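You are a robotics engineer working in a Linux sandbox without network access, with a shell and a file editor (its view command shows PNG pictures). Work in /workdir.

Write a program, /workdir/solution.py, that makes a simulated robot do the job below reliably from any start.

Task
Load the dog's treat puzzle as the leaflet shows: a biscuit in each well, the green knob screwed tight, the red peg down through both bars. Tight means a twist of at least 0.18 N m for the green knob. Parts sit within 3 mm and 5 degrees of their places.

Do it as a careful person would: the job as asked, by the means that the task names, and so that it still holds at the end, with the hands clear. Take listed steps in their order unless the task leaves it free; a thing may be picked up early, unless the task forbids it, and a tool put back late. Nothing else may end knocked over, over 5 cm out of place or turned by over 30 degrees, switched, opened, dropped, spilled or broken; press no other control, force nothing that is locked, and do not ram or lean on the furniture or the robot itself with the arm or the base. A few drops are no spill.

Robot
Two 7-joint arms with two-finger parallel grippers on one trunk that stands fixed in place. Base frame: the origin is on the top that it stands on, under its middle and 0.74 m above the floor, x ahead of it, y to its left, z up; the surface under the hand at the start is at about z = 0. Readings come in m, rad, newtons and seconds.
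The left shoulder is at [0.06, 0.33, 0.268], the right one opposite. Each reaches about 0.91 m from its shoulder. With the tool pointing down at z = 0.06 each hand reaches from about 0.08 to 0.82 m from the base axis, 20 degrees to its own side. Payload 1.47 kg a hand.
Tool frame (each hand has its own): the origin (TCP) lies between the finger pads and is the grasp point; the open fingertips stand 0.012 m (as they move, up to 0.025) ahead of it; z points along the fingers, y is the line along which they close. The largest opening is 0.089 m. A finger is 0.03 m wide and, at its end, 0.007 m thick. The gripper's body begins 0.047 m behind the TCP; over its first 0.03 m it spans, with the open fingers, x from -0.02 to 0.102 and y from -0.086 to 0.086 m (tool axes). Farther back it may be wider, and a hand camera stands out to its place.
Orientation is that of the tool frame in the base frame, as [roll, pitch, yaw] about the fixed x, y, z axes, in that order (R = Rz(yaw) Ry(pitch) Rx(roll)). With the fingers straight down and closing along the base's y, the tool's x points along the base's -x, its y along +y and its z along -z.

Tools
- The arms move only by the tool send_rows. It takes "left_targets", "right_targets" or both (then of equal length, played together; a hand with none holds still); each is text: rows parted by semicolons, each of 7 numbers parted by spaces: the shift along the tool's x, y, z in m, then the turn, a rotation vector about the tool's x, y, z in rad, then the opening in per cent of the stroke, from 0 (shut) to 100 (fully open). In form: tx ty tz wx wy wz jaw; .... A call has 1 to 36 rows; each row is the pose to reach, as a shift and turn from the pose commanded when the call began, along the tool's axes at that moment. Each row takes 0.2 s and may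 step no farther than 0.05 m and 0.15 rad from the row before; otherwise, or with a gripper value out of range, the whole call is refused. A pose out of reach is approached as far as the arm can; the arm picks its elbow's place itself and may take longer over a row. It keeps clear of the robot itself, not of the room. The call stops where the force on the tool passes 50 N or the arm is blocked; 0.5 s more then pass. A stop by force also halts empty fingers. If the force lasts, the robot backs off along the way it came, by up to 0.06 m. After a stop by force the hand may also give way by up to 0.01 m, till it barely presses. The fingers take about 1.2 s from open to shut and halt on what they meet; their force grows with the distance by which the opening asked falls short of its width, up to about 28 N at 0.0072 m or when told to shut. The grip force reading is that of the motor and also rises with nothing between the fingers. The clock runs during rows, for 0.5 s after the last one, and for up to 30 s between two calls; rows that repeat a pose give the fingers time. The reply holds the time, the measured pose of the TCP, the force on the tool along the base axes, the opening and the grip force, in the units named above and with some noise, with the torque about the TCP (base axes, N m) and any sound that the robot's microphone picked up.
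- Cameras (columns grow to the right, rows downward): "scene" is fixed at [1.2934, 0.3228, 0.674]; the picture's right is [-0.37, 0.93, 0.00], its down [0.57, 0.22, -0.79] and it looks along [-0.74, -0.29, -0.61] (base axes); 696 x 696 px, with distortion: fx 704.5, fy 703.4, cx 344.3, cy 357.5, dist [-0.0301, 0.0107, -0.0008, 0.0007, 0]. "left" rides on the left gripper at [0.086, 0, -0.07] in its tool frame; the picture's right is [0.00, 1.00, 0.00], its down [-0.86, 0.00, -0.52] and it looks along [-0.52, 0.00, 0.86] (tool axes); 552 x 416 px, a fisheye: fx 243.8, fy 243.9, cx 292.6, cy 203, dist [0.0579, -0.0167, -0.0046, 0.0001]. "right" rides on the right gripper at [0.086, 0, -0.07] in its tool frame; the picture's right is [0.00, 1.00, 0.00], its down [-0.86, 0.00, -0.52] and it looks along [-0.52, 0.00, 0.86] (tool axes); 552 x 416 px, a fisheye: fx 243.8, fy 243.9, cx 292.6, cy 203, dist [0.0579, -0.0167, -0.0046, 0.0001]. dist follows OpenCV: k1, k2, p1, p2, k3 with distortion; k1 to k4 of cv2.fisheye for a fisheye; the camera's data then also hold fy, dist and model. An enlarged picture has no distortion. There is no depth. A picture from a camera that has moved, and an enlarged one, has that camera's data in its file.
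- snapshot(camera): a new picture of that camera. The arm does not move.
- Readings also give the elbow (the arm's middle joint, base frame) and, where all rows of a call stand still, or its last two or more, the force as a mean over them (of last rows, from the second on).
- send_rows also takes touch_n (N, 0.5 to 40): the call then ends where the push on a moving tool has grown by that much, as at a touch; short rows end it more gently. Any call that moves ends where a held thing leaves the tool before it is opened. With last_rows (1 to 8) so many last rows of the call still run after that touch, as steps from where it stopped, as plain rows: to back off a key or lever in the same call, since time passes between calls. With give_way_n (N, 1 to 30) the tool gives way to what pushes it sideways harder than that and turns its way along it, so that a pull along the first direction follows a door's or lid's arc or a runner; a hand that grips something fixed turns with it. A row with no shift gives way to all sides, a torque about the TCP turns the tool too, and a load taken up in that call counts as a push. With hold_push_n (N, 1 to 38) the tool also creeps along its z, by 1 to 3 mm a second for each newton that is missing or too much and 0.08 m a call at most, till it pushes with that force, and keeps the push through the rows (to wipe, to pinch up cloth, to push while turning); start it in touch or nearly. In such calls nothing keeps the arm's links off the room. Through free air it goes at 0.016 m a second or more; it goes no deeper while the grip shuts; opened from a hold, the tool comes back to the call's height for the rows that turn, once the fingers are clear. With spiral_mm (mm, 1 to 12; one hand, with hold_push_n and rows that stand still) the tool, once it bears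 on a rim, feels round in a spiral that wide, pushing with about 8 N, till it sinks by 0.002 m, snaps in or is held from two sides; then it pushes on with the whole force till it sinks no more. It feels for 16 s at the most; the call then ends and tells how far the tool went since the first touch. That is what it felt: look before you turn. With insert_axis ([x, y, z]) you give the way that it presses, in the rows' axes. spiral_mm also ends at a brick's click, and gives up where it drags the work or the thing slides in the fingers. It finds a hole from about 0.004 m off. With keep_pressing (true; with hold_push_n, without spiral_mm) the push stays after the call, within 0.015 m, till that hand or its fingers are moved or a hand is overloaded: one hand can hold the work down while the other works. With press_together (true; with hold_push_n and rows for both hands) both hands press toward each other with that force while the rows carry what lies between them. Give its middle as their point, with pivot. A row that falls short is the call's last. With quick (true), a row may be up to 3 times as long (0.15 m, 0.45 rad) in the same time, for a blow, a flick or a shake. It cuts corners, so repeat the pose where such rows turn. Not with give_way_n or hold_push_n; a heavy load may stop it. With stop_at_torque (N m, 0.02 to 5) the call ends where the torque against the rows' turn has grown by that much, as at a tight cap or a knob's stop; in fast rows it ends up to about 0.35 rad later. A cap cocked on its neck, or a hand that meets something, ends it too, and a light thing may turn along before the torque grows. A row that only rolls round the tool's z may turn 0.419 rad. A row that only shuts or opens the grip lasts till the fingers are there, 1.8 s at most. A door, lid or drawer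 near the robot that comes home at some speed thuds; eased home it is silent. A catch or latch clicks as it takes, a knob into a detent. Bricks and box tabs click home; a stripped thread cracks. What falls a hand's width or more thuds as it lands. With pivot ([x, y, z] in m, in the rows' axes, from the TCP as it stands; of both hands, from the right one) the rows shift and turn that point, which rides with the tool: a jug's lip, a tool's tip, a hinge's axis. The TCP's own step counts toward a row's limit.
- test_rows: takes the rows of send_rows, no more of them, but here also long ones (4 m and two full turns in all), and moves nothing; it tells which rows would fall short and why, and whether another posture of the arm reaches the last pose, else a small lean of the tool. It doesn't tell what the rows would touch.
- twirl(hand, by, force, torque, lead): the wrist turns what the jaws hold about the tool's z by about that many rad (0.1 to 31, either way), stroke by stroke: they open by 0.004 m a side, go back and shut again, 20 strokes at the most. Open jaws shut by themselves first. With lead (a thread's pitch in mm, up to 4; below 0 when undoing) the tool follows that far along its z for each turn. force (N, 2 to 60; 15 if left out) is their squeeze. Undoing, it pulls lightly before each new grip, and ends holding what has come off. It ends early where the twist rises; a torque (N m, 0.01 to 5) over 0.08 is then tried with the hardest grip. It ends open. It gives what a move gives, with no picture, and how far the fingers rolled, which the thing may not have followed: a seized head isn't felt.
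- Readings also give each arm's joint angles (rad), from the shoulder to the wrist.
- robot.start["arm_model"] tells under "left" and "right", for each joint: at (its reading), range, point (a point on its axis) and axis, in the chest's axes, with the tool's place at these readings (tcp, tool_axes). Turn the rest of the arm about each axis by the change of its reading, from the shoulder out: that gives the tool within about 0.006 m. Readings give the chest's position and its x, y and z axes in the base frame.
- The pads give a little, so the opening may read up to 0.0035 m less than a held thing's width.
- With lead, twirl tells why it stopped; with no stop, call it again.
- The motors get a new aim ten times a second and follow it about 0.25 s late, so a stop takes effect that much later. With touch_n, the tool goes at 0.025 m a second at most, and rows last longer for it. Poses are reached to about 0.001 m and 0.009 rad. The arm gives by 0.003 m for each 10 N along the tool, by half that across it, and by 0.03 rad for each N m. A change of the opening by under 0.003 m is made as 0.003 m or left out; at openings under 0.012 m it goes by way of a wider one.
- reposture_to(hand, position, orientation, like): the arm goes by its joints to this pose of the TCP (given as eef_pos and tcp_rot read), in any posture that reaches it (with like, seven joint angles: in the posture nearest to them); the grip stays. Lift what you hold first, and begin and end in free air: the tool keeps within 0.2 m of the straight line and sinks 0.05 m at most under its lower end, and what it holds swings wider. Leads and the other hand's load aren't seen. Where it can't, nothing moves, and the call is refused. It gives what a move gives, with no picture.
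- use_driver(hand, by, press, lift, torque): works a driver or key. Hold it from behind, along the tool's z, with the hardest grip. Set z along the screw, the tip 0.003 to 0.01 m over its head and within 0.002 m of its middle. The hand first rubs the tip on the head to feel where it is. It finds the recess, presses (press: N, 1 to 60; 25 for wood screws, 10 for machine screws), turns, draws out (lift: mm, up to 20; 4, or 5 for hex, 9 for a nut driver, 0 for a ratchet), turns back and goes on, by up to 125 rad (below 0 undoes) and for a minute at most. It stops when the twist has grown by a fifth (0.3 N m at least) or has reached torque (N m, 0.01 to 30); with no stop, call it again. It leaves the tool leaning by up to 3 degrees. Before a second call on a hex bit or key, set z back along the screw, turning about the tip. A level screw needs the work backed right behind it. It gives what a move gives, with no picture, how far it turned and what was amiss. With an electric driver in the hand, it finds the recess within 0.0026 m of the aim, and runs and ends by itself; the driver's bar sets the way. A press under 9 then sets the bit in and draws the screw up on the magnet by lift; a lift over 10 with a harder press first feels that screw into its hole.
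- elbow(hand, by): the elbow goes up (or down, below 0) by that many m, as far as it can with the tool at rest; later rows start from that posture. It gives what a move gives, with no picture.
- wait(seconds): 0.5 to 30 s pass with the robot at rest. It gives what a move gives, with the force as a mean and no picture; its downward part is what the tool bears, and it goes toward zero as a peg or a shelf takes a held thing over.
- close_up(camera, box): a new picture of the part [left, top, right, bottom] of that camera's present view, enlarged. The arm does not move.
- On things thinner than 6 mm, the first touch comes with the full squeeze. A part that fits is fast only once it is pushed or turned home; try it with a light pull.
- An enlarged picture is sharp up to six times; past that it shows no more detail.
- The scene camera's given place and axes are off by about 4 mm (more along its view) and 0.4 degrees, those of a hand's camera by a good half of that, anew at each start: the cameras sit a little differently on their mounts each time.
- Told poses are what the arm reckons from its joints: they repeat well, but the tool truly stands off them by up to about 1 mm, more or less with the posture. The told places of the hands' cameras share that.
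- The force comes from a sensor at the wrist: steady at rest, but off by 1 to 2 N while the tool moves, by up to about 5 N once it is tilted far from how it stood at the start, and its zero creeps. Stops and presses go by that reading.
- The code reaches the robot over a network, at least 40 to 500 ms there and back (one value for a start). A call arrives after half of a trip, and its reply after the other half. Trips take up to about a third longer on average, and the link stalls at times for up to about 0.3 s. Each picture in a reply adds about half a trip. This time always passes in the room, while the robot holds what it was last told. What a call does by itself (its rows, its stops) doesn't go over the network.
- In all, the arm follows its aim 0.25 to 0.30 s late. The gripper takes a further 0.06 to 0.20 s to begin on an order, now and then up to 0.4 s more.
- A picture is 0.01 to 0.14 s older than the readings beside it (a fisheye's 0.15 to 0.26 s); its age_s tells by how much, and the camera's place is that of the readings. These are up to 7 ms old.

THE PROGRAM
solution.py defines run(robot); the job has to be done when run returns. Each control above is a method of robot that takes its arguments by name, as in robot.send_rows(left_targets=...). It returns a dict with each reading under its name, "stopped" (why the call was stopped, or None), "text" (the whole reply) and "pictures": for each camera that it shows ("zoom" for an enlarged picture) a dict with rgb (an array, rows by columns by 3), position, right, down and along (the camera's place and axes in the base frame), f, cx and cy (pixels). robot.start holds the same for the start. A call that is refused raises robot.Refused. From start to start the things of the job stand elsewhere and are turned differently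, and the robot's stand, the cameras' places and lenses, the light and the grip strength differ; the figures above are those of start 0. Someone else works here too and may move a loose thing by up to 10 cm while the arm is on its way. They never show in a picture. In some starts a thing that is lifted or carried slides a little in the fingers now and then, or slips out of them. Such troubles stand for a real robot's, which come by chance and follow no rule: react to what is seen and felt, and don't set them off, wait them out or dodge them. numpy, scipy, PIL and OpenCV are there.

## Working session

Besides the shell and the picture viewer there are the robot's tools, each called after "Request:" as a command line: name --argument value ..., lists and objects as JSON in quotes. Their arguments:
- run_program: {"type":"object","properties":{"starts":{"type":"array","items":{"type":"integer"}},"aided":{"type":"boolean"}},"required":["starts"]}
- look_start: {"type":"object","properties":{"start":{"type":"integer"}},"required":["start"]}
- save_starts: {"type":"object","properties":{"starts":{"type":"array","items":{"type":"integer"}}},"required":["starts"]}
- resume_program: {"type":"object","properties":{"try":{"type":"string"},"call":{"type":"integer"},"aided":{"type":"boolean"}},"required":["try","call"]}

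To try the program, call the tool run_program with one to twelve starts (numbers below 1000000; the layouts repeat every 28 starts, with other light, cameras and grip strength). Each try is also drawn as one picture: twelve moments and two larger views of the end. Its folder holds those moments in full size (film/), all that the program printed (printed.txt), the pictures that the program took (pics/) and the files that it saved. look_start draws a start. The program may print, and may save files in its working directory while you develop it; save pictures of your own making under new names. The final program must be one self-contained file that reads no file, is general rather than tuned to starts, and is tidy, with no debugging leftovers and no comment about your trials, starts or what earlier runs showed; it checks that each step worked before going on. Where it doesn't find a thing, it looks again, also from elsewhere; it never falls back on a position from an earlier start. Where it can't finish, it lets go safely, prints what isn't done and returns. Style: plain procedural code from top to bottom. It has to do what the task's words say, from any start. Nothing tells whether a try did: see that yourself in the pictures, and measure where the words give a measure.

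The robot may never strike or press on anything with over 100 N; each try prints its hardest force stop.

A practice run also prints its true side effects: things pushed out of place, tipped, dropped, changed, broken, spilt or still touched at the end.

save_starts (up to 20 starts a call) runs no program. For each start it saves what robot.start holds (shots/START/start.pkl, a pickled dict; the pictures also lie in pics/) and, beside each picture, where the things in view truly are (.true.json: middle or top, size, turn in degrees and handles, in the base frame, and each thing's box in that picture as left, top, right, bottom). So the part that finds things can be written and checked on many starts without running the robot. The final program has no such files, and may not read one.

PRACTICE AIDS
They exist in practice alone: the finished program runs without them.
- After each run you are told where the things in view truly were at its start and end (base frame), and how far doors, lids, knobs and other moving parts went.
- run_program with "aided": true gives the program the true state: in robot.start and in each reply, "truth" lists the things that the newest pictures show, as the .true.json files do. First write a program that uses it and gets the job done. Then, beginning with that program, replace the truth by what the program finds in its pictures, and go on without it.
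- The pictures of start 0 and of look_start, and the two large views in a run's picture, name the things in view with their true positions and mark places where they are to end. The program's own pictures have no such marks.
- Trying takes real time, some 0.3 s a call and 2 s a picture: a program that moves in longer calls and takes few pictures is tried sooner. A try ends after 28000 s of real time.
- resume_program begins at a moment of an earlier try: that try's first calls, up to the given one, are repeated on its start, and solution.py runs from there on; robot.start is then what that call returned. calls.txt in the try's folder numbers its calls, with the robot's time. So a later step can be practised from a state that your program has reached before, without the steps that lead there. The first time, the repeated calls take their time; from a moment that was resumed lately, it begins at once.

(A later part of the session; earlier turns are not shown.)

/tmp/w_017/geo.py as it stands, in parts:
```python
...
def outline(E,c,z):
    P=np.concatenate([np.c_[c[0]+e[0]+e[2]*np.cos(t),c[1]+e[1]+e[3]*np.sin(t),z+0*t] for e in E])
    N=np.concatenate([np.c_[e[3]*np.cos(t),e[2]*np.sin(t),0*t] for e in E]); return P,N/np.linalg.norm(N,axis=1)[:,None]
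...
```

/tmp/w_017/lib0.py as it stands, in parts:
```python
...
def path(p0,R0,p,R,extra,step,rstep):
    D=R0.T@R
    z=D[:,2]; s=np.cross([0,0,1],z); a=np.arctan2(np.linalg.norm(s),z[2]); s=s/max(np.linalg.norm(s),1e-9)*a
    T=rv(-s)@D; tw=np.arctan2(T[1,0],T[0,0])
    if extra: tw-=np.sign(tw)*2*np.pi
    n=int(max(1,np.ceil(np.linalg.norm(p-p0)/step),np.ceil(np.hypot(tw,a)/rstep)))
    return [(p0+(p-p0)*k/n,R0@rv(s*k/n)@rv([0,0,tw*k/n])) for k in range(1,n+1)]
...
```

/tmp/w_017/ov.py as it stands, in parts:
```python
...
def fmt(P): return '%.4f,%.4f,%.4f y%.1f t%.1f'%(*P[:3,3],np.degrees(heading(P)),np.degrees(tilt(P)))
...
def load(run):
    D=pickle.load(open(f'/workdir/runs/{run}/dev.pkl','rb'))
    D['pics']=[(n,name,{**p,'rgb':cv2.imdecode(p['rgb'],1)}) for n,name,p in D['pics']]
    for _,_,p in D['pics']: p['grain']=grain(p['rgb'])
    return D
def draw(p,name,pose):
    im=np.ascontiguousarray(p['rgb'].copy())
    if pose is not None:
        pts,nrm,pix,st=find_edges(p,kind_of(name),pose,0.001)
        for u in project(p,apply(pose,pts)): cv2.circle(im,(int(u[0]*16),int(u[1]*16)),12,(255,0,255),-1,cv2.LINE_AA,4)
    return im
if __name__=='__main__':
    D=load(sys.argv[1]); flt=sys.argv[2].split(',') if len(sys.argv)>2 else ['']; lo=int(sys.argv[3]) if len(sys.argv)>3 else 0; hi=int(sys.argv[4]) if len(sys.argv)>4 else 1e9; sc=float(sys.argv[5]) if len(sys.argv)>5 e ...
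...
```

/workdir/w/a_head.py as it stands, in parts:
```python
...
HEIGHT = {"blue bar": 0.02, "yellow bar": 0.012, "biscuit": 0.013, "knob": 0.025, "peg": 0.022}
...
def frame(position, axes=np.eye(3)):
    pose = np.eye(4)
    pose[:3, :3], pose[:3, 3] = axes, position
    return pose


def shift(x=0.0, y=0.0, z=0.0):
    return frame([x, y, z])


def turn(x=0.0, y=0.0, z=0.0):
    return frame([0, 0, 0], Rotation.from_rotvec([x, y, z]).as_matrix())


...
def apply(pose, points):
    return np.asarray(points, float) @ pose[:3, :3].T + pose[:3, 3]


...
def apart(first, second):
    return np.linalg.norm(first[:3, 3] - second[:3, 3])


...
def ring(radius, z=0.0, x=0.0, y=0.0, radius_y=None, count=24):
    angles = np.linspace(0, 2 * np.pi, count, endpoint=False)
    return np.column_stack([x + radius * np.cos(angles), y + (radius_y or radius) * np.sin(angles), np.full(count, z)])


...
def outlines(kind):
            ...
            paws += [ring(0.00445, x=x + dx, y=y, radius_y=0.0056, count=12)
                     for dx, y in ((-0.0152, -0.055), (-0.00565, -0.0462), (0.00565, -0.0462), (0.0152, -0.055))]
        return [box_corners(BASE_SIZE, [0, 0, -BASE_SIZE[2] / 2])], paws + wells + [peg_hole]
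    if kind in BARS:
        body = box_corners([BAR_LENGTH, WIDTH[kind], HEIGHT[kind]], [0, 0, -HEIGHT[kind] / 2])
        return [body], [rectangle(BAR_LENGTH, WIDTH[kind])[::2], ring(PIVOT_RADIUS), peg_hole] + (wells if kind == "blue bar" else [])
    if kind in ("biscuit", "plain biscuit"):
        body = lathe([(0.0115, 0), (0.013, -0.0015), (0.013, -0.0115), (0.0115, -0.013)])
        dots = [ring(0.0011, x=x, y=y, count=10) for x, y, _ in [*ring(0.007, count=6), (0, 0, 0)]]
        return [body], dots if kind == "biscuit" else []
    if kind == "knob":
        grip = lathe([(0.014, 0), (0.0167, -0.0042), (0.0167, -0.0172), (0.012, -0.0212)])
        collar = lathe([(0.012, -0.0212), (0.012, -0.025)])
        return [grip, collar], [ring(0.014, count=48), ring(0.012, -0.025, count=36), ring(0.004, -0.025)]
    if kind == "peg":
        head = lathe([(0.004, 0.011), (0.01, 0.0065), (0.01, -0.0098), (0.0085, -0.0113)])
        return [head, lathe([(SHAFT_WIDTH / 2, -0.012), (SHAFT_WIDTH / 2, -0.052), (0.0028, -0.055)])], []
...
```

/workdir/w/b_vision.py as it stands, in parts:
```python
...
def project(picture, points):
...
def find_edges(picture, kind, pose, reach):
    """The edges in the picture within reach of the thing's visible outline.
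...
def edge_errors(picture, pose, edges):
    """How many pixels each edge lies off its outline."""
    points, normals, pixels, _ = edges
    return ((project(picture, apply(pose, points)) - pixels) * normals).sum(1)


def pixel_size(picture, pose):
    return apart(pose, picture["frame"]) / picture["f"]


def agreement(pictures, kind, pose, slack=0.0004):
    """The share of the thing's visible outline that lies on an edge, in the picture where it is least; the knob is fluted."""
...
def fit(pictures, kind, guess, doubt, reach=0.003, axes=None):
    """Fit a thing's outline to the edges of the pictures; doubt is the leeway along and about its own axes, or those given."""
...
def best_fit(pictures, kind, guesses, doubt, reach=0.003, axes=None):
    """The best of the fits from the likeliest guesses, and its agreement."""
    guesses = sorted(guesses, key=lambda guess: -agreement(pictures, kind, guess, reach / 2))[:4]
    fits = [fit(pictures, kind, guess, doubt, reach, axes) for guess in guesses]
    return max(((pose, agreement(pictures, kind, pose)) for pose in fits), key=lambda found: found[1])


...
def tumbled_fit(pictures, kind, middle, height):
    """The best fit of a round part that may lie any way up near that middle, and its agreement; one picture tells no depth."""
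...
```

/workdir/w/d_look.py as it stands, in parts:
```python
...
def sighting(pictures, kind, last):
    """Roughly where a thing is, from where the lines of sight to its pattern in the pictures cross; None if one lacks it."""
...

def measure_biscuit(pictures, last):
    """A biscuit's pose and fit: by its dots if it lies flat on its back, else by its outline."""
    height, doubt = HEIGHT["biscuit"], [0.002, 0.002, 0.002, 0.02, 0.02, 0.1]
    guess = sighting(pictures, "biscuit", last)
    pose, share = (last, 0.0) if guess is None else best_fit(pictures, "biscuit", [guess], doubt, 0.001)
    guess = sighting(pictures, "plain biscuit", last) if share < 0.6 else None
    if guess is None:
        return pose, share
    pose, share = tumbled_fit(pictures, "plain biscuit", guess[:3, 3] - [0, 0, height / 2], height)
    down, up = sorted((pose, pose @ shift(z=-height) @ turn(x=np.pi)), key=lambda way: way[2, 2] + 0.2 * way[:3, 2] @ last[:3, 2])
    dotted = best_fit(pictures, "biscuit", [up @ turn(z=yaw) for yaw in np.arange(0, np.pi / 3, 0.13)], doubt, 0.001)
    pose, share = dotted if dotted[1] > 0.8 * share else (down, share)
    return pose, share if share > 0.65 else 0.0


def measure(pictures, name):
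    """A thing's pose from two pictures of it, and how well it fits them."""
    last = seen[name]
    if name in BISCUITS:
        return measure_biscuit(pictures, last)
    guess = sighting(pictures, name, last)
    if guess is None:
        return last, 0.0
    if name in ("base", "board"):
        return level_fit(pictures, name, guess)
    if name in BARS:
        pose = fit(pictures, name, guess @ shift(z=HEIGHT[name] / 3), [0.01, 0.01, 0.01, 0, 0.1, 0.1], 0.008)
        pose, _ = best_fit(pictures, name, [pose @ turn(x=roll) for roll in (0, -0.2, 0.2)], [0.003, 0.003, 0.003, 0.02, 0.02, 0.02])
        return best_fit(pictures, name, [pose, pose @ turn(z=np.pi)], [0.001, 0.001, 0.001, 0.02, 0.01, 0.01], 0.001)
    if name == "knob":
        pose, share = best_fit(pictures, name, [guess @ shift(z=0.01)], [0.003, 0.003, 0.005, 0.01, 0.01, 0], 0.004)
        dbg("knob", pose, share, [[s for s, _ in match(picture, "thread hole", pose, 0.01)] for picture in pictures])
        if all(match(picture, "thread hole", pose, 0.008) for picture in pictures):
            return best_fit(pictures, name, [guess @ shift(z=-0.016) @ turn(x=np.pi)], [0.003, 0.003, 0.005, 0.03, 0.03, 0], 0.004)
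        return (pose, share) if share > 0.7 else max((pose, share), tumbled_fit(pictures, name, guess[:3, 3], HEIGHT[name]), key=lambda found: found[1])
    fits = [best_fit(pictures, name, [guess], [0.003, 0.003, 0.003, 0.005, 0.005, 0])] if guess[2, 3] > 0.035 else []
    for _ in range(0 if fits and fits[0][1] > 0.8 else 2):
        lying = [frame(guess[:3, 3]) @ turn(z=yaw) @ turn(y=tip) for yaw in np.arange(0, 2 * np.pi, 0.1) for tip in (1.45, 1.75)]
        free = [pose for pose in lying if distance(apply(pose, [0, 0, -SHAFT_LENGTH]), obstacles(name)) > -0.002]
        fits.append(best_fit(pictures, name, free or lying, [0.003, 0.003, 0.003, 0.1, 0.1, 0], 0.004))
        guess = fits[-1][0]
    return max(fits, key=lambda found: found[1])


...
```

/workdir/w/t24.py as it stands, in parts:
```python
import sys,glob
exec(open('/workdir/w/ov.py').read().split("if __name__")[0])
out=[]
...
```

Request:
run_program --starts '[40,30,32,34,38,46]' --aided true

```text
start 40: the program ran to its end; ended at 194 s after 89 calls; force stops 0; side effects: none; picture: runs/033_start40/film.png
truly, at the start (base frame, m): treat puzzle base middle [0.581, 0.008, 0.042], turned 177.0 degrees; blue bar middle [0.86, 0.064, 0.024], turned 178.0 degrees; yellow bar middle [0.856, -0.025, 0.02], turned 178.0 degrees; dog biscuit middle [0.37, 0.08, 0.013], turned -180.0 degrees; dog biscuit middle [0.169, -0.134, 0.007], turned -129.0 degrees; dog biscuit middle [0.139, 0.067, 0.007], turned -13.0 degrees; dog biscuit middle [0.374, -0.024, 0.013], turned -19.0 degrees; red peg middle [0.26, -0.035, 0.039], turned -180.0 degrees; green knob middle [0.311, -0.047, 0.019], turned 159.0 degrees; biscuit board middle [0.31, 0.02, 0.014], turned -180.0 degrees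; coffee maker water tank middle [0.552, -0.49, 0.277], turned 90.0 degrees; capsule coffee maker cord middle [0.44, -0.543, 0.189]; treat puzzle leaflet middle [0.71, 0.068, 0.109], turned 163.0 degrees; capsule coffee maker middle [0.65, -0.49, 0.285], turned 90.0 degrees
truly, at the end (base frame, m): treat puzzle base middle [0.581, 0.008, 0.042], turned 177.0 degrees; blue bar middle [0.86, 0.064, 0.024], turned 178.0 degrees; yellow bar middle [0.856, -0.025, 0.02], turned 178.0 degrees; dog biscuit middle [0.37, 0.08, 0.013], turned -180.0 degrees; dog biscuit middle [0.169, -0.134, 0.007], turned -129.0 degrees; dog biscuit middle [0.139, 0.067, 0.007], turned -13.0 degrees; dog biscuit middle [0.374, -0.024, 0.013], turned -19.0 degrees; red peg middle [0.26, -0.035, 0.039], turned -180.0 degrees; green knob middle [0.311, -0.047, 0.019], turned 159.0 degrees
Trouble: cannot find the base of the puzzle
Trouble: cannot find the base of the puzzle
Not done: a biscuit in each well of the base; the blue bar on the post; a biscuit in each well of the blue bar; the yellow bar on the post; the knob screwed tight; the peg through both bars

start 30: the program ran to its end; ended at 942 s after 412 calls; force stops 0; side effects: none; picture: runs/033_start30/film.png
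truly, at the start (base frame, m): treat puzzle base middle [0.587, -0.009, 0.042], turned -178.0 degrees; blue bar middle [0.855, 0.065, 0.024], turned 180.0 degrees; yellow bar middle [0.855, -0.025, 0.02], turned 180.0 degrees; dog biscuit middle [0.37, 0.08, 0.013], turned 180.0 degrees; dog biscuit middle [0.246, -0.125, 0.007], turned 7.0 degrees; dog biscuit middle [0.123, 0.029, 0.007], turned 6.0 degrees; dog biscuit middle [0.37, 0.02, 0.013], turned 180.0 degrees; red peg middle [0.269, -0.056, 0.039], turned 122.0 degrees; green knob middle [0.345, -0.04, 0.019], turned 180.0 degrees; treat puzzle leaflet middle [0.632, -0.264, 0.133], turned 179.0 degrees; coffee maker water tank middle [0.552, -0.49, 0.277], turned 90.0 degrees; biscuit board middle [0.31, 0.02, 0.014], turned 180.0 degrees; capsule coffee maker cord middle [0.44, -0.543, 0.189]; capsule coffee maker middle [0.65, -0.49, 0.285], turned 90.0 degrees
truly, at the end (base frame, m): treat puzzle base middle [0.587, -0.009, 0.042], turned -178.0 degrees; blue bar middle [0.587, -0.008, 0.048], turned -178.0 degrees; yellow bar middle [0.587, -0.008, 0.064], turned -177.0 degrees; dog biscuit middle [0.664, -0.005, 0.03], turned 168.0 degrees; dog biscuit middle [0.665, -0.005, 0.05], turned 4.0 degrees; dog biscuit middle [0.508, -0.011, 0.03], turned -178.0 degrees; red peg middle [0.54, -0.01, 0.059], turned 120.0 degrees; green knob middle [0.587, -0.009, 0.082], turned 171.0 degrees; treat puzzle leaflet middle [0.632, -0.264, 0.133], turned 179.0 degrees; biscuit board middle [0.31, 0.02, 0.014], turned 180.0 degrees; bar board middle [0.855, 0.02, 0.007], turned 180.0 degrees; capsule coffee maker cord middle [0.44, -0.543, 0.189]
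The puzzle is loaded.

start 32: the program ran to its end; ended at 855 s after 439 calls; force stops 0; side effects: none; picture: runs/033_start32/film.png
truly, at the start (base frame, m): treat puzzle base middle [0.57, 0.02, 0.042], turned 180.0 degrees; blue bar middle [0.854, 0.06, 0.024], turned 178.0 degrees; yellow bar middle [0.851, -0.03, 0.02], turned 178.0 degrees; dog biscuit middle [0.179, 0.022, 0.007], turned 135.0 degrees; dog biscuit middle [0.157, 0.161, 0.007], turned -24.0 degrees; dog biscuit middle [0.279, -0.194, 0.007], turned 7.0 degrees; dog biscuit middle [0.283, 0.037, 0.013], turned 111.0 degrees; red peg middle [0.245, 0.022, 0.014], turned -23.0 degrees; green knob middle [0.325, -0.061, 0.019], turned -81.0 degrees; treat puzzle leaflet middle [0.574, -0.259, 0.133], turned -178.0 degrees; coffee maker water tank middle [0.552, -0.49, 0.277], turned 90.0 degrees; capsule coffee maker cord middle [0.44, -0.543, 0.189]; biscuit board middle [0.31, 0.02, 0.014], turned 180.0 degrees; capsule coffee maker middle [0.65, -0.49, 0.285], turned 90.0 degrees; coffee maker lid middle [0.721, -0.49, 0.399], turned to -0.0 degrees (shut 0.0, open 85.0)
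truly, at the end (base frame, m): treat puzzle base middle [0.569, 0.02, 0.042], turned -180.0 degrees; blue bar middle [0.57, 0.02, 0.048], turned -180.0 degrees; yellow bar middle [0.57, 0.02, 0.064], turned 180.0 degrees; dog biscuit middle [0.491, 0.021, 0.03], turned 139.0 degrees; dog biscuit middle [0.492, 0.02, 0.05], turned -120.0 degrees; dog biscuit middle [0.647, 0.019, 0.05], turned 13.0 degrees; dog biscuit middle [0.647, 0.02, 0.03], turned 28.0 degrees; red peg middle [0.524, 0.02, 0.059], turned 20.0 degrees; green knob middle [0.569, 0.02, 0.082], turned -97.0 degrees; biscuit board middle [0.31, 0.02, 0.014], turned 180.0 degrees; treat puzzle leaflet middle [0.574, -0.259, 0.133], turned -178.0 degrees; bar board middle [0.853, 0.015, 0.007], turned 178.0 degrees
truly, parts that move: coffee maker lid turns from 0 (shut) to 85 (open) degrees: -0 at the start, -0 to -0 on the way, -0 at the end
Trouble: the arm stopped: stopped in row 4 (left hand): the arm was blocked; the commanded pose is now the measured one
The puzzle is loaded.

start 34: the program ran to its end; ended at 1172 s after 542 calls; force stops 0; side effects: none; picture: runs/033_start34/film.png
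truly, at the start (base frame, m): treat puzzle base middle [0.58, -0.01, 0.042], turned 177.0 degrees; blue bar middle [0.839, 0.079, 0.024], turned -3.0 degrees; yellow bar middle [0.858, -0.024, 0.02], turned -179.0 degrees; dog biscuit middle [0.229, 0.001, 0.013], turned 178.0 degrees; dog biscuit middle [0.31, 0.08, 0.013], turned 180.0 degrees; dog biscuit middle [0.287, -0.104, 0.007], turned 17.0 degrees; dog biscuit middle [0.37, 0.02, 0.013], turned 180.0 degrees; red peg middle [0.277, 0.022, 0.014], turned 51.0 degrees; green knob middle [0.312, -0.041, 0.019], turned 72.0 degrees; treat puzzle leaflet middle [0.594, -0.237, 0.133], turned 174.0 degrees; coffee maker water tank middle [0.552, -0.49, 0.277], turned 90.0 degrees; coffee maker brew button middle [0.625, -0.46, 0.372], slid to -0.0 (shut 0.0, open 0.003); biscuit board middle [0.31, 0.02, 0.014], turned 180.0 degrees; capsule coffee maker cord middle [0.44, -0.543, 0.189]; capsule coffee maker middle [0.65, -0.49, 0.285], turned 90.0 degrees; coffee maker power button middle [0.625, -0.52, 0.372], slid to -0.0 (shut 0.0, open 0.003)
truly, at the end (base frame, m): treat puzzle base middle [0.58, -0.01, 0.042], turned 177.0 degrees; blue bar middle [0.579, -0.01, 0.048], turned 177.0 degrees; yellow bar middle [0.58, -0.01, 0.064], turned 177.0 degrees; dog biscuit middle [0.657, -0.014, 0.03], turned 99.0 degrees; dog biscuit middle [0.656, -0.014, 0.05], turned 107.0 degrees; dog biscuit middle [0.501, -0.005, 0.03], turned 176.0 degrees; red peg middle [0.534, -0.008, 0.059], turned 72.0 degrees; green knob middle [0.58, -0.01, 0.082], turned 61.0 degrees; treat puzzle leaflet middle [0.594, -0.237, 0.133], turned 174.0 degrees; biscuit board middle [0.31, 0.02, 0.014], turned 180.0 degrees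; bar board middle [0.857, 0.021, 0.007], turned -179.0 degrees; capsule coffee maker cord middle [0.44, -0.543, 0.189]
truly, parts that move: coffee maker brew button slides from 0 (shut) to 3 (open) mm: -0 at the start, -0 to -0 on the way, -0 at the end; coffee maker power button slides from 0 (shut) to 3 (open) mm: -0 at the start, -0 to -0 on the way, -0 at the end
The puzzle is loaded.

start 38: the simulator could not run this start; take another

start 46: the program ran to its end; ended at 1176 s after 532 calls; force stops 0; side effects: none; picture: runs/033_start46/film.png
truly, at the start (base frame, m): treat puzzle base middle [0.577, 0.012, 0.042], turned -179.0 degrees; blue bar middle [0.841, 0.052, 0.024], turned -179.0 degrees; yellow bar middle [0.842, -0.038, 0.02], turned -179.0 degrees; dog biscuit middle [0.355, -0.125, 0.007], turned -95.0 degrees; dog biscuit middle [0.163, -0.087, 0.007], turned 18.0 degrees; dog biscuit middle [0.159, 0.007, 0.007], turned 129.0 degrees; dog biscuit middle [0.37, 0.02, 0.013], turned 180.0 degrees; red peg middle [0.293, -0.018, 0.014], turned -119.0 degrees; green knob middle [0.346, -0.024, 0.019], turned 93.0 degrees; treat puzzle leaflet middle [0.623, -0.244, 0.133], turned -177.0 degrees; biscuit board middle [0.31, 0.02, 0.014], turned 180.0 degrees; coffee maker water tank middle [0.552, -0.49, 0.277], turned 90.0 degrees; coffee maker brew button middle [0.625, -0.46, 0.372], slid to -0.0 (shut 0.0, open 0.003); capsule coffee maker socket switch middle [0.398, -0.554, 0.309], turned to 9.0 degrees (shut -9.0, open 9.0); capsule coffee maker cord middle [0.44, -0.543, 0.189]; capsule coffee maker plug middle [0.406, -0.58, 0.275], turned 90.0 degrees
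truly, at the end (base frame, m): treat puzzle base middle [0.577, 0.013, 0.042], turned -179.0 degrees; blue bar middle [0.577, 0.012, 0.048], turned -179.0 degrees; yellow bar middle [0.577, 0.012, 0.064], turned -179.0 degrees; dog biscuit middle [0.498, 0.011, 0.03], turned -30.0 degrees; dog biscuit middle [0.498, 0.011, 0.05], turned 19.0 degrees; dog biscuit middle [0.654, 0.014, 0.05], turned 131.0 degrees; dog biscuit middle [0.654, 0.015, 0.03], turned 153.0 degrees; red peg middle [0.531, 0.012, 0.059], turned 76.0 degrees; green knob middle [0.577, 0.013, 0.082], turned 84.0 degrees; treat puzzle leaflet middle [0.623, -0.244, 0.133], turned -177.0 degrees; capsule coffee maker socket switch middle [0.398, -0.554, 0.309], turned to 9.0 degrees (shut -9.0, open 9.0); biscuit board middle [0.31, 0.02, 0.014], turned 180.0 degrees; capsule coffee maker plug middle [0.406, -0.58, 0.275], turned 90.0 degrees; bar board middle [0.842, 0.007, 0.007], turned -179.0 degrees; capsule coffee maker cord middle [0.44, -0.543, 0.189]
truly, parts that move: coffee maker brew button slides from 0 (shut) to 3 (open) mm: -0 at the start, -0 to -0 on the way, -0 at the end; capsule coffee maker socket switch turns from -9 (shut) to 9 (open) degrees: 9 at the start, 9 to 9 on the way, 9 at the end
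The puzzle is loaded.
```

```bash
cd /workdir; for s in 30 32 34 46; do echo "== $s"; grep -E "TRUTH|fetch bis|\] well|plain 0|TROUBLE" runs/033_start$s/log.txt | sed 's/np.float64//g; s/\(\.[0-9]\{3\}\)[0-9]*/\1/g' | cut -c1-150 | head -14; done; python3 - <<'E'
import pickle
for s in (30,34):
    D=pickle.load(open(f'/workdir/runs/033_start{s}/dev.pkl','rb'))
    last=None
    for i,c in enumerate(D['calls']):
        T=[(t['centre'],t.get('tilt')) for t in c[2].get('truth') or [] if 'dog bis' in t['name'] and abs(t['centre'][2]-0.05)<0.004]
        if len(T)==2: last=(i,T)
    print(s,len(D['calls']),last)
E
```

```text
== 30
[60] TRUTH biscuit 1 [([0.71, 0.251, 0.007], 0), ([0.246, -0.125, 0.007], 0), ([0.123, 0.029, 0.007], 0), ([0.37, 0.02, 0.013], 0)]
[90] well 1 0.984 0.864 0.001 off [-2.9 -0.5] mouth [ 0.2 -0. ]
[101] well 1 0.914 0.893 0.000 off [-0.4  0.6] mouth [0.3 0.3]
[133] well 1 0.970 0.924 0.000 off [-1.4 -1. ] mouth [ 0.  -0.3]
[144] well 1 0.877 0.903 0.001 off [-0.4  0.6] mouth [-0.1 -0.3]
[226] well 1 1.085 0.926 0.002 off [-2.9 -0. ] mouth [ 0.2 -0. ]
[237] well 1 1.016 0.927 0.000 off [0.1 0.1] mouth [0.1 0.3]
[272] well 1 1.144 0.894 0.000 off [-0.9 -0.4] mouth [-0.1  0. ]
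== 32
[57] TROUBLE the arm stopped: stopped in row 4 (left hand): the arm was blocked; the commanded pose is now the measured one
[92] well 1 0.908 0.942 0.000 off [-0.9 -0.9] mouth [0.1 0. ]
[136] well 1 0.959 0.947 0.000 off [-0.4  0.6] mouth [-0.  -0.1]
[235] well 1 1.196 0.943 0.000 off [-0.4 -0.9] mouth [ 0.  -0.2]
[246] fetch biscuit 4 ((0.001), '0.163,0.162,0.031 y10.0 t34.4', 0.04, (0.034))
[287] well 1 1.232 0.923 0.000 off [0.1 0.6] mouth [-0.1 -0.6]
== 34
[83] TRUTH biscuit 3 [([0.229, 0.001, 0.013], 0), ([0.685, 0.237, 0.012], 97), ([0.287, -0.104, 0.007], 0), ([0.37, 0.02, 0.013], 0)]
[116] plain 0.503,-0.091,0.012 y33.6 t81.6 0.658
[117] plain 0.469,-0.101,0.012 y-5.8 t89.4 0.649
[120] plain 0.494,-0.007,0.051 y-125.3 t48.1 0.592
[121] plain 0.411,-0.116,0.012 y-120.3 t87.5 0.393
[124] plain 0.422,0.053,0.014 y-39.4 t79.8 0.466
[130] plain 0.677,0.237,0.014 y-99.2 t88.3 1.000
[136] fetch biscuit 1 ((0.003), '0.667,0.238,0.027 y-4.9 t57.3', 0.04, (0.092))
[180] well 1 0.983 0.649 0.000 off [-2.4  0.2] mouth [ 0.3 -0.1]
[191] well 1 0.854 0.732 0.001 off [-0.4  0.1] mouth [0.2 0.2]
[196] well 0 0.457 0.030 0.004 off [] mouth [ 0.  -0.2]
[223] well 1 0.989 0.851 0.001 off [-0.4  0.1] mouth [ 0.  -0.3]
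[305] well 1 1.070 0.770 0.002 off [-2.3  1.7] mouth [ 0.1 -0.1]
[316] well 1 0.944 0.901 0.000 off [-0.9  0.7] mouth [ 0.1 -0.1]
== 46
[101] well 1 0.840 0.843 0.000 off [-2.9 -0.4] mouth [ 0.1 -0.1]
[112] well 1 0.762 0.909 0.001 off [-0.4  0.6] mouth [0.1 0. ]
[123] fetch biscuit 2 ((0.015), '0.348,-0.122,0.031 y162.2 t34.4', 0.04, (0.011))
[147] fetch biscuit 2 ((0.001), '0.330,0.040,0.038 y-91.3 t22.9', 0.04, (0.026))
[167] fetch biscuit 2 ((0.010), '0.321,0.040,0.035 y-133.7 t34.4', 0.04, (0.006))
[187] fetch biscuit 2 ((0.002), '0.330,0.035,0.039 y-89.2 t34.4', 0.04, (0.019))
[240] well 1 0.941 0.915 0.000 off [-0.4  0.1] mouth [-0.  -0.1]
[337] well 1 1.023 0.847 0.000 off [-0.9  0.6] mouth [-0.1 -0.7]
[369] well 1 1.109 0.900 0.000 off [-0.4  0.6] mouth [-0.3 -0.6]
30 412 (411, [([0.665, -0.005, 0.05], 0), ([0.508, -0.012, 0.05], 0)])
34 542 (541, [([0.501, -0.005, 0.05], 0), ([0.656, -0.014, 0.05], 0)])
```

```bash
cd /workdir; grep -B5 -A3 "arm was blocked" runs/033_start32/log.txt | sed 's/np.float64//g; s/\(\.[0-9]\{4\}\)[0-9]*/\1/g' | cut -c1-200 | head -14; ls runs/033_start40/film
```

```text
[52]    send_rows {} n1 81.5000 [0.2896, 0.0364, 0.0726] [3.142, 0.6, -0.187] F [-0.4, 0.0, -0.2] gap 0.0396 0.2000 J7 0.6420  1.0s
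[53]    send_rows {'touch_n': 4} n9 84.0000 [0.289, 0.0366, 0.0379] [3.142, 0.6, -0.185] F [0.1, -0.1, -0.2] gap 0.0396 0.0000 J7 0.6580  1.9s
[54]    send_rows {} n1 85.3000 [0.2898, 0.037, 0.0381] [3.142, 0.599, -0.185] F [-0.2, 0.0, 0.0] gap 0.0240 5.5000 J7 0.6560  1.7s
[55]    send_rows {} n5 87.0000 [0.2898, 0.0371, 0.0981] [3.142, 0.597, -0.185] F [0.1, -0.1, -0.1] gap 0.0240 4.8000 J7 0.6180  2.2s
[56]    send_rows {} n22 94.2000 [0.6602, 0.2389, 0.1136] [-0.026, -1.497, 2.958] F [0.6, -0.6, -0.1] gap 0.0240 5.3000 J7 1.1030  8.4s
[57]    send_rows {'touch_n': 2.5} n14 95.5000 [0.6612, 0.2409, 0.1151] [-0.045, -1.485, 2.983] F [0.4, -0.4, 0.5] gap 0.0240 4.7000 J7 1.0940 stopped in row 4 (left hand): the arm was blocked; the co
[57] TROUBLE the arm stopped: stopped in row 4 (left hand): the arm was blocked; the commanded pose is now the measured one
[58]    send_rows {} n1 96.4000 [0.6609, 0.2405, 0.1193] [-0.028, -1.485, 2.965] F [0.3, -0.6, 0.3] gap 0.0240 5.0000 J7 1.0980  1.1s
[59]    wait {'seconds': 0.8} n1 97.8000 [0.6609, 0.2407, 0.1194] [-0.033, -1.485, 2.97] F [0.4, -0.4, 0.4] gap 0.0240 4.6000 J7 1.0980  1.6s
[60] look biscuit 1 f 1145.2000
00_0s.png
01_18s.png
02_30s.png
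03_46s.png
04_61s.png
05_81s.png
06_98s.png
07_112s.png
08_129s.png
09_154s.png
10_172s.png
11_194s.png
```

```bash
cd /workdir; awk -F'[][]' '$2>=112 && $2<=215' runs/033_start46/log.txt | grep -E "locate|fetch|take|held|still|touch_n|TROUBLE" | sed -E 's/np.float64//g; s/(\.[0-9]{4})[0-9]*/\1/g; s/J7.*(stopped in row [0-9]*).*/\1/' | cut -c1-170; python3 - <<'E'
import pickle
D=pickle.load(open('/workdir/runs/033_start46/dev.pkl','rb')); last=None
for i,c in enumerate(D['calls'][:215]):
    T=[(t['centre'],t.get('tilt')) for t in c[2].get('truth') or [] if 'dog bis' in t['name'] and 0.28<t['centre'][0]<0.4 and t['centre'][2]<0.03]
    if i>112 and T and T!=last: print(i,T); last=T
E
```

```text
[115] still base 0.5770,0.0123,0.0385 y-179.6 t0.0 1.0000 moved 0.0015
[123] locate biscuit 2 0.3540,-0.1242,0.0014 y34.7 t9.7 0.7439
[123] fetch biscuit 2 ((0.0154), '0.3488,-0.1225,0.0310 y162.2 t34.4', 0.04, (0.0110))
[127] still biscuit 2 0.3534,-0.1237,0.0013 y34.8 t9.7 0.7171 moved 0.0008
[129]    send_rows {'touch_n': 4} n9 253.2000 [0.3483, -0.1218, 0.0311] [-3.136, 0.602, 2.836] F [0.0, 0.3, 0.4] gap 0.0401 0.0000 J7 -1.0790  2.2s
[133] held biscuit 2 0.9778 slid [-0.52 -0.23  1.52] swung [-0.004 -0.165  0.002]
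[135]    send_rows {'touch_n': 4} n10 266.7000 [0.331, 0.0744, 0.0322] [3.138, -0.997, -1.566] F [-0.5, -0.6, 0.4] gap 0.0241 4.4000 stopped in row 10
[136]    send_rows {'touch_n': 2.5} n10 268.0000 [0.331, 0.0744, 0.0322] [3.136, -0.998, -1.566] F [-0.4, -0.4, 0.2] gap 0.0241 5.7000 stopped in row 2
[147] locate biscuit 2 0.3309,0.0442,0.0199 y-12.6 t82.0 0.6594
[147] fetch biscuit 2 ((0.0014), '0.3308,0.0409,0.0389 y-91.3 t22.9', 0.04, (0.0266))
[150] still biscuit 2 0.3312,0.0441,0.0211 y-12.7 t82.0 0.7002 moved 0.0012
[152]    send_rows {'touch_n': 4} n9 310.9000 [0.3312, 0.0409, 0.0404] [3.14, 0.403, -1.592] F [-0.2, -0.1, -0.2] gap 0.0405 0.0000 J7 -0.8570  2.2s
[156] held biscuit 2 0.7366 slid [ 0.14 -0.95 -0.12] swung [-0.01   0.017 -0.003]
[158]    send_rows {'touch_n': 4} n10 323.2000 [0.33, 0.0683, 0.032] [3.138, -1.002, -1.567] F [0.0, -0.5, 0.0] gap 0.0255 18.5000 stopped in row 10
[159]    send_rows {'touch_n': 2.5} n10 324.5000 [0.3301, 0.0681, 0.0321] [-3.138, -1.0, -1.578] F [0.3, -0.4, 0.3] gap 0.0258 8.2000 stopped in row 3
[167] locate biscuit 2 0.3263,0.0456,0.0115 y53.8 t40.0 0.6944
[167] fetch biscuit 2 ((0.0101), '0.3212,0.0403,0.0357 y-133.7 t34.4', 0.04, (0.0061))
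[170] still biscuit 2 0.3255,0.0448,0.0115 y54.0 t40.0 0.4589 moved 0.0011
[172]    send_rows {'touch_n': 4} n9 356.1000 [0.3205, 0.0392, 0.0355] [-3.14, 0.602, -2.332] F [-0.2, 0.2, 0.7] gap 0.0408 0.0000 J7 -0.7440  2.3s
[176] held biscuit 2 0.4180 slid [ 2.96  0.2  -2.57] swung [-0.003  0.022  0.014]
[176] held biscuit 2 0.5694 slid [ 1.66 -0.67  0.45] swung [-0.    -0.052 -0.007]
[178]    send_rows {'touch_n': 4} n10 371.3000 [0.3301, 0.0713, 0.0346] [-3.14, -0.999, -1.571] F [0.0, -0.4, -0.2] gap 0.0255 8.5000 J7 -1.3860  4.6s
[179]    send_rows {'touch_n': 2.5} n9 373.1000 [0.3299, 0.0711, 0.0322] [-3.142, -0.999, -1.571] F [0.5, -0.3, 0.3] gap 0.0255 8.4000 stopped in row 5
[187] locate biscuit 2 0.3306,0.0427,0.0204 y35.3 t82.9 0.8333
[187] fetch biscuit 2 ((0.0024), '0.3307,0.0359,0.0392 y-89.2 t34.4', 0.04, (0.0191))
[190] still biscuit 2 0.3306,0.0423,0.0195 y35.4 t82.9 0.7651 moved 0.0010
[192]    send_rows {'touch_n': 4} n9 403.1000 [0.3305, 0.035, 0.0382] [-3.137, 0.604, -1.552] F [-0.2, -0.3, 0.2] gap 0.0408 0.1000 J7 -0.5570  2.5s
[196] held biscuit 2 0.7639 slid [-0.03 -0.53 -0.2 ] swung [ 0.015 -0.006  0.002]
[198]    send_rows {'touch_n': 4} n9 415.0000 [0.3301, 0.0682, 0.0325] [3.135, -1.0, -1.562] F [0.3, 0.0, 0.1] gap 0.0252 7.3000 J7 -2.6700  3.8s
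[199]    send_rows {'touch_n': 2.5} n9 416.3000 [0.3301, 0.0682, 0.0322] [3.138, -1.002, -1.566] F [0.3, -0.1, 0.2] gap 0.0252 18.4000 stopped in row 3
[207] locate biscuit 2 0.3249,0.0486,0.0114 y-51.2 t59.8 0.0000
113 [([0.355, -0.125, 0.007], 0)]
129 [([0.355, -0.124, 0.007], 0)]
134 [([0.331, 0.049, 0.026], 92)]
136 [([0.331, 0.051, 0.018], 97)]
157 [([0.33, 0.049, 0.02], 178)]
159 [([0.328, 0.049, 0.013], 180)]
177 [([0.33, 0.048, 0.023], 88)]
178 [([0.33, 0.048, 0.021], 88)]
179 [([0.33, 0.05, 0.018], 97)]
192 [([0.33, 0.049, 0.018], 97)]
197 [([0.33, 0.049, 0.019], 5)]
199 [([0.33, 0.048, 0.013], 0)]
```

```bash
cd /workdir; awk -F'[][]' '$2>=116 && $2<=123' runs/033_start46/log.txt | grep -v wait | sed -E 's/np.float64//g; s/(\.[0-9]{4})[0-9]*/\1/g' | cut -c1-170; python3 w/ov.py 033_start46 biscuit 116 127 0.8
```

```text
[117] look base f 1567.8000
[117] STEP a biscuit in each well of the base
[118]    send_rows {} n5 224.8000 [0.3194, -0.0872, 0.1174] [-3.14, -0.004, -0.002] F [0.2, -0.3, -0.2] gap 0.0000 22.5000 J7 1.3790  2.7s
[120] look biscuit 2 f 873.4000
[121]    send_rows {} n2 228.2000 [0.3193, -0.1607, 0.1188] [-3.138, 0.002, -0.002] F [-0.4, -0.2, -0.1] gap 0.0000 22.5000 J7 1.4820  1.4s
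[123] look biscuit 2 f 970.8000
[123] measure biscuit [['0.73'], ['0.68']]
[123] measure plain biscuit [['0.71'], ['0.94']]
[123] locate biscuit 2 0.3540,-0.1242,0.0014 y34.7 t9.7 0.7439
[123] fetch biscuit 2 ((0.0154), '0.3488,-0.1225,0.0310 y162.2 t34.4', 0.04, (0.0110))
```

View /workdir/w/m.png

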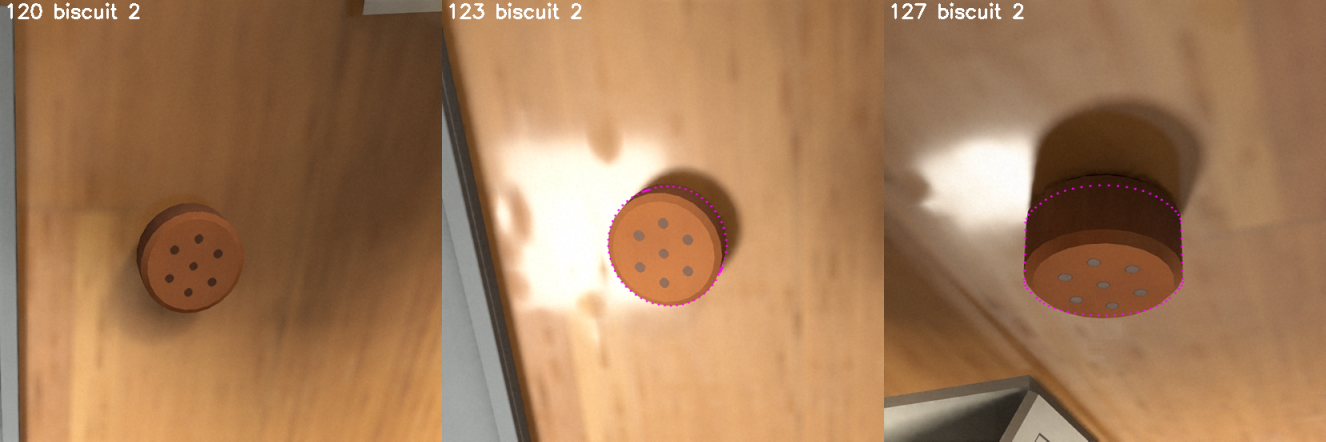

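```bash
cd /workdir; cat > w/t25.py <<'E'
import sys,glob
exec(open('/workdir/w/ov.py').read().split("if __name__")[0])
D=load('033_start46')
P=[p for m,nm,p in D['pics'] if 'bisc' in nm and 120<=m<=123]
last=shift(0.355,-0.125,0.013)
g=sighting(P,'biscuit',last); print(fmt(g),[p['grain'] for p in P])
pose,share=best_fit(P,'biscuit',[g],[0.002,0.002,0.002,0.02,0.02,0.1],0.001); print(fmt(pose),share,[agreement([p],'biscuit',pose) for p in P])
for p in P:
    e=find_edges(p,'biscuit',pose,0.001); err=np.abs(edge_errors(p,pose,e))*pixel_size(p,pose)*1000
    print(len(err),np.percentile(err[:70],[25,50,75]).round(2),np.percentile(e[3][:70],[25,50,75]).round(1),np.percentile(err[70:],[25,50,75]).round(2),np.percentile(e[3][70:],[25,50,75]).round(1))
cv2.imwrite('/workdir/w/m.png',np.hstack([draw(p,'biscuit',pose)[:540] for p in P])[...,::-1])
E
python3 w/t25.py; grep -h "locate biscuit" runs/0{23,26,28,32,33}*/log.txt | awk '{print $NF}' | sort -n | awk '{a[NR]=$1} END{print NR; for(i=1;i<=30;i++) printf "%s ",a[i]; print ""; print a[int(NR/2)]}'
```

```text
0.3548,-0.1243,0.0142 y-7.3 t0.0 [np.float32(0.049053073), np.float32(0.04238675)]
0.3548,-0.1242,0.0139 y-5.1 t3.1 0.5492957746478874 [np.float64(0.704225352112676), np.float64(0.5492957746478874)]
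142 [0.24 0.41 0.66] [21.7 25.7 28.6] [0.03 0.06 0.09] [12.3 23.  30.6]
142 [0.13 0.31 0.53] [16.3 17.3 18.4] [0.25 0.39 0.64] [22.5 49.9 75.1]
214
0.0000 0.0000 0.0000 0.0000 0.0000 0.0000 0.0000 0.0000 0.0000 0.0000 0.0000 0.0000 0.0000 0.0000 0.0000 0.0000 0.4061 0.5871 0.6056 0.6127 0.6197 0.6268 0.6479 0.6594 0.6690 0.6885 0.6943 0.6944 0.6972 0.7000 
0.8169
```

View /workdir/w/m.png

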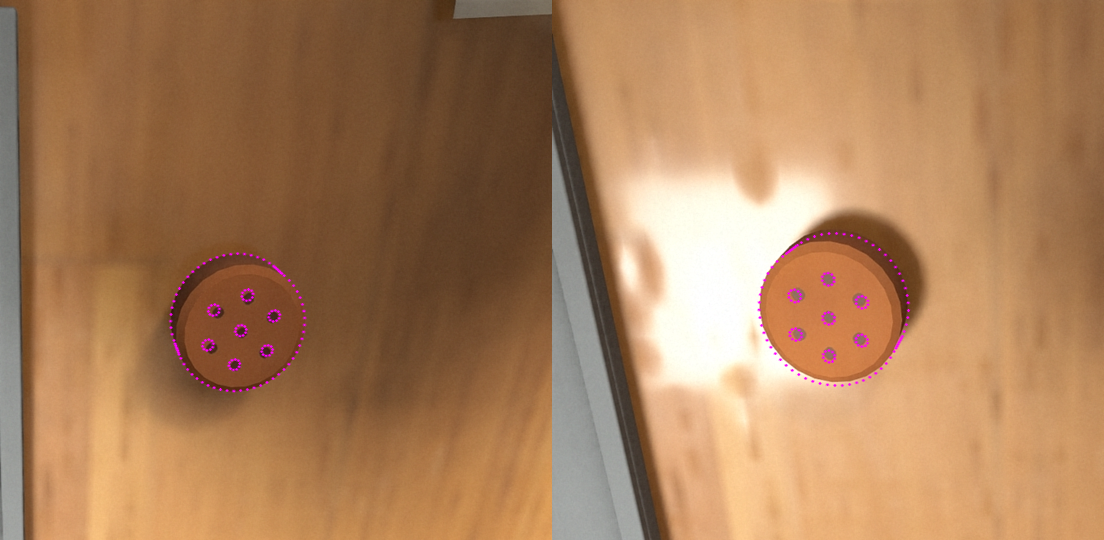

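```bash
cd /workdir; cat > w/t26.py <<'E'
import sys,glob
exec(open('/workdir/w/ov.py').read().split("if __name__")[0])
R=[]
for r in ('033_start46','032_start29','032_start70','032_start45'):
    D=load(r)
    for n,name,F in D['fits']:
        P=[p for m,nm,p in D['pics'] if nm==name and n-3<=m<=n]
        if 'bisc' in name and len(P)==2 and F[2,2]>0.99:
            for p in P:
                pose=fit([p],'biscuit',F,[.002,.002,0,0,0,.1],0.001)
                e=find_edges(p,'biscuit',pose,0.001)
                if len(e[0])<142: continue
                # edge places on the top plane
                def res(v):
                    c=np.vstack([ring(v[0],count=6),[0,0,0]]); pts=np.vstack([ring(v[1],x=x,y=y,count=10) for x,y,_ in c])
                    return ((project(p,apply(pose@shift(v[2],v[3])@turn(z=v[4]),pts))-e[2][:70])*e[1][:70]).sum(1)*pixel_size(p,pose)*1000
                s=least_squares(res,[.007,.0011,0,0,0],x_scale=[.001]*4+[.1],loss='soft_l1',f_scale=.2)
                R.append([*s.x[:4]*1000,s.x[4],np.median(np.abs(s.fun)),agreement([p],'biscuit',pose)])
R=np.array(R); print(len(R)); print(np.median(R,0).round(3)); print(R.std(0).round(3))
E
python3 w/t26.py
```

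```text
74
[ 6.701  1.045 -0.009 -0.048  0.     0.119  0.831]
[0.035 0.028 0.085 0.093 0.008 0.03  0.049]
```

```bash
cd /workdir; cat > /tmp/e.py <<'E'
import sys; sys.path.insert(0,'/workdir/w'); from sub import *
sub(A,'''ring(0.0011, x=x, y=y, count=10) for x, y, _ in [*ring(0.007, count=6)''','''ring(0.00105, x=x, y=y, count=10) for x, y, _ in [*ring(0.0067, count=6)''')
cut(Dl,'def measure_biscuit(','def measure(pictures','''def measure_biscuit(pictures, last):
    """A biscuit's pose and fit: by its dots if it lies flat on its back, else by its outline."""
    height, doubt = HEIGHT["biscuit"], [0.002, 0.002, 0.002, 0.02, 0.02, 0.1]
    guess = sighting(pictures, "biscuit", last)
    flat = (last, 0.0) if guess is None else best_fit(pictures, "biscuit", [guess], doubt, 0.001)
    guess = sighting(pictures, "plain biscuit", last) if flat[1] < 0.65 else None
    if guess is None:
        return flat
    pose, share = tumbled_fit(pictures, "plain biscuit", guess[:3, 3] - [0, 0, height / 2], height)
    down, up = sorted((pose, pose @ shift(z=-height) @ turn(x=np.pi)), key=lambda way: way[2, 2] + 0.2 * way[:3, 2] @ last[:3, 2])
    dotted = best_fit(pictures, "biscuit", [up @ turn(z=yaw) for yaw in np.arange(0, np.pi / 3, 0.13)], doubt, 0.001)
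    if flat[1] > 0.5 or dotted[1] > 0.8 * share:
        return max(flat, dotted, key=lambda found: found[1])
    return down, share if share > 0.65 else 0.0


''')
E
python3 /tmp/e.py; cat > w/t27.py <<'E'
import sys,glob
exec(open('/workdir/w/ov.py').read().split("if __name__")[0])
for r in sys.argv[1:]:
    D=load(r); out=[]
    for n,name,F in D['fits']:
        P=[p for m,nm,p in D['pics'] if nm==name and n-3<=m<=n]
        if 'bisc' in name and len(P)==2 and P[0]['frame'][2,3]>0.1 and D['calls'][n-3][0]=='send_rows' and apart(P[0]['frame'],P[1]['frame'])<0.08:
            T=min((t for t in D['calls'][n-1][2]['truth'] if 'dog bis' in t['name']),key=lambda t:np.linalg.norm(t['centre']-F[:3,3]),default=None)
            if T is None: continue
            pose,share=measure_biscuit(P,frame(np.add(T['centre'],[0,0,.006])))
            out.append('%d:%.2f t%.0f/%s e%.1f'%(n,share,np.degrees(np.arccos(pose[2,2])),T.get('tilt'),1000*np.linalg.norm(apply(pose,[0,0,-.0065])-T['centre'])))
    print(r,' | '.join(out),flush=True)
E
python3 w/t27.py 033_start46 032_start29 032_start39 > /tmp/o0 2>&1 & python3 w/t27.py 033_start34 032_start70 032_start54 032_start45 > /tmp/o1 2>&1; wait; cat /tmp/o0 /tmp/o1
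```

```text
033_start46 47:0.63 t2/0 e0.4 | 53:0.59 t3/0 e0.8 | 62:0.44 t23/0 e2.6 | 71:0.68 t1/0 e1.3 | 80:0.73 t1/0 e2.7 | 83:0.77 t2/0 e0.9 | 123:0.00 t157/0 e1.5 | 147:0.67 t83/97 e1.0 | 167:0.85 t176/180 e2.1 | 187:0.83 t83/97 e3.3 | 207:0.63 t3/0 e1.8 | 216:0.75 t1/0 e1.2 | 219:0.75 t1/0 e3.5 | 298:0.74 t174/0 e2.5 | 307:0.65 t1/0 e2.2 | 316:0.89 t2/0 e2.2 | 348:0.80 t3/0 e1.1 | 351:0.89 t2/0 e1.8
032_start29 44:0.94 t1/0 e0.8 | 47:0.92 t1/0 e0.8 | 76:0.91 t1/0 e0.5 | 79:0.91 t1/0 e0.8 | 171:0.87 t0/0 e1.0 | 174:0.80 t1/0 e1.5 | 217:0.92 t1/0 e0.5 | 220:0.94 t2/0 e0.8
032_start39 51:0.89 t0/0 e0.2 | 54:0.90 t1/0 e0.2 | 94:0.88 t0/0 e0.4 | 97:0.88 t0/0 e0.2 | 127:0.92 t1/0 e0.1 | 130:0.92 t1/0 e0.6 | 223:0.87 t1/0 e0.6 | 265:0.92 t0/0 e0.8 | 268:0.92 t1/0 e0.6 | 297:0.89 t1/0 e0.5 | 300:0.91 t1/0 e0.6 | 330:0.87 t0/0 e0.6 | 333:0.91 t1/0 e0.9
033_start34 70:0.53 t2/0 e1.2 | 136:0.94 t98/97 e0.7 | 156:0.89 t0/0 e0.3 | 159:0.86 t0/0 e0.6 | 202:0.89 t0/0 e0.3 | 205:0.92 t1/0 e0.4 | 284:0.87 t1/0 e0.6 | 327:0.76 t1/0 e0.6 | 330:0.89 t1/0 e0.5
032_start70 48:0.91 t0/0 e0.4 | 51:0.92 t2/0 e0.6 | 80:0.88 t0/0 e0.9 | 83:0.92 t1/0 e0.7 | 161:0.85 t0/0 e0.8 | 193:0.89 t1/0 e0.8 | 196:0.89 t1/0 e0.8 | 213:0.89 t1/0 e0.4 | 216:0.89 t1/0 e0.4
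032_start54 52:0.93 t1/0 e0.5 | 55:0.92 t1/0 e0.6 | 95:0.92 t0/0 e0.5 | 98:0.93 t1/0 e0.6 | 221:0.91 t0/0 e0.8 | 264:0.90 t1/0 e0.9 | 267:0.90 t0/0 e0.7
032_start45 51:0.92 t1/0 e0.4 | 54:0.93 t1/0 e0.3 | 94:0.92 t1/0 e0.1 | 97:0.93 t1/0 e0.0 | 185:0.89 t0/0 e0.7 | 188:0.88 t1/0 e0.5 | 217:0.92 t2/0 e0.7 | 220:0.94 t1/0 e0.8
```

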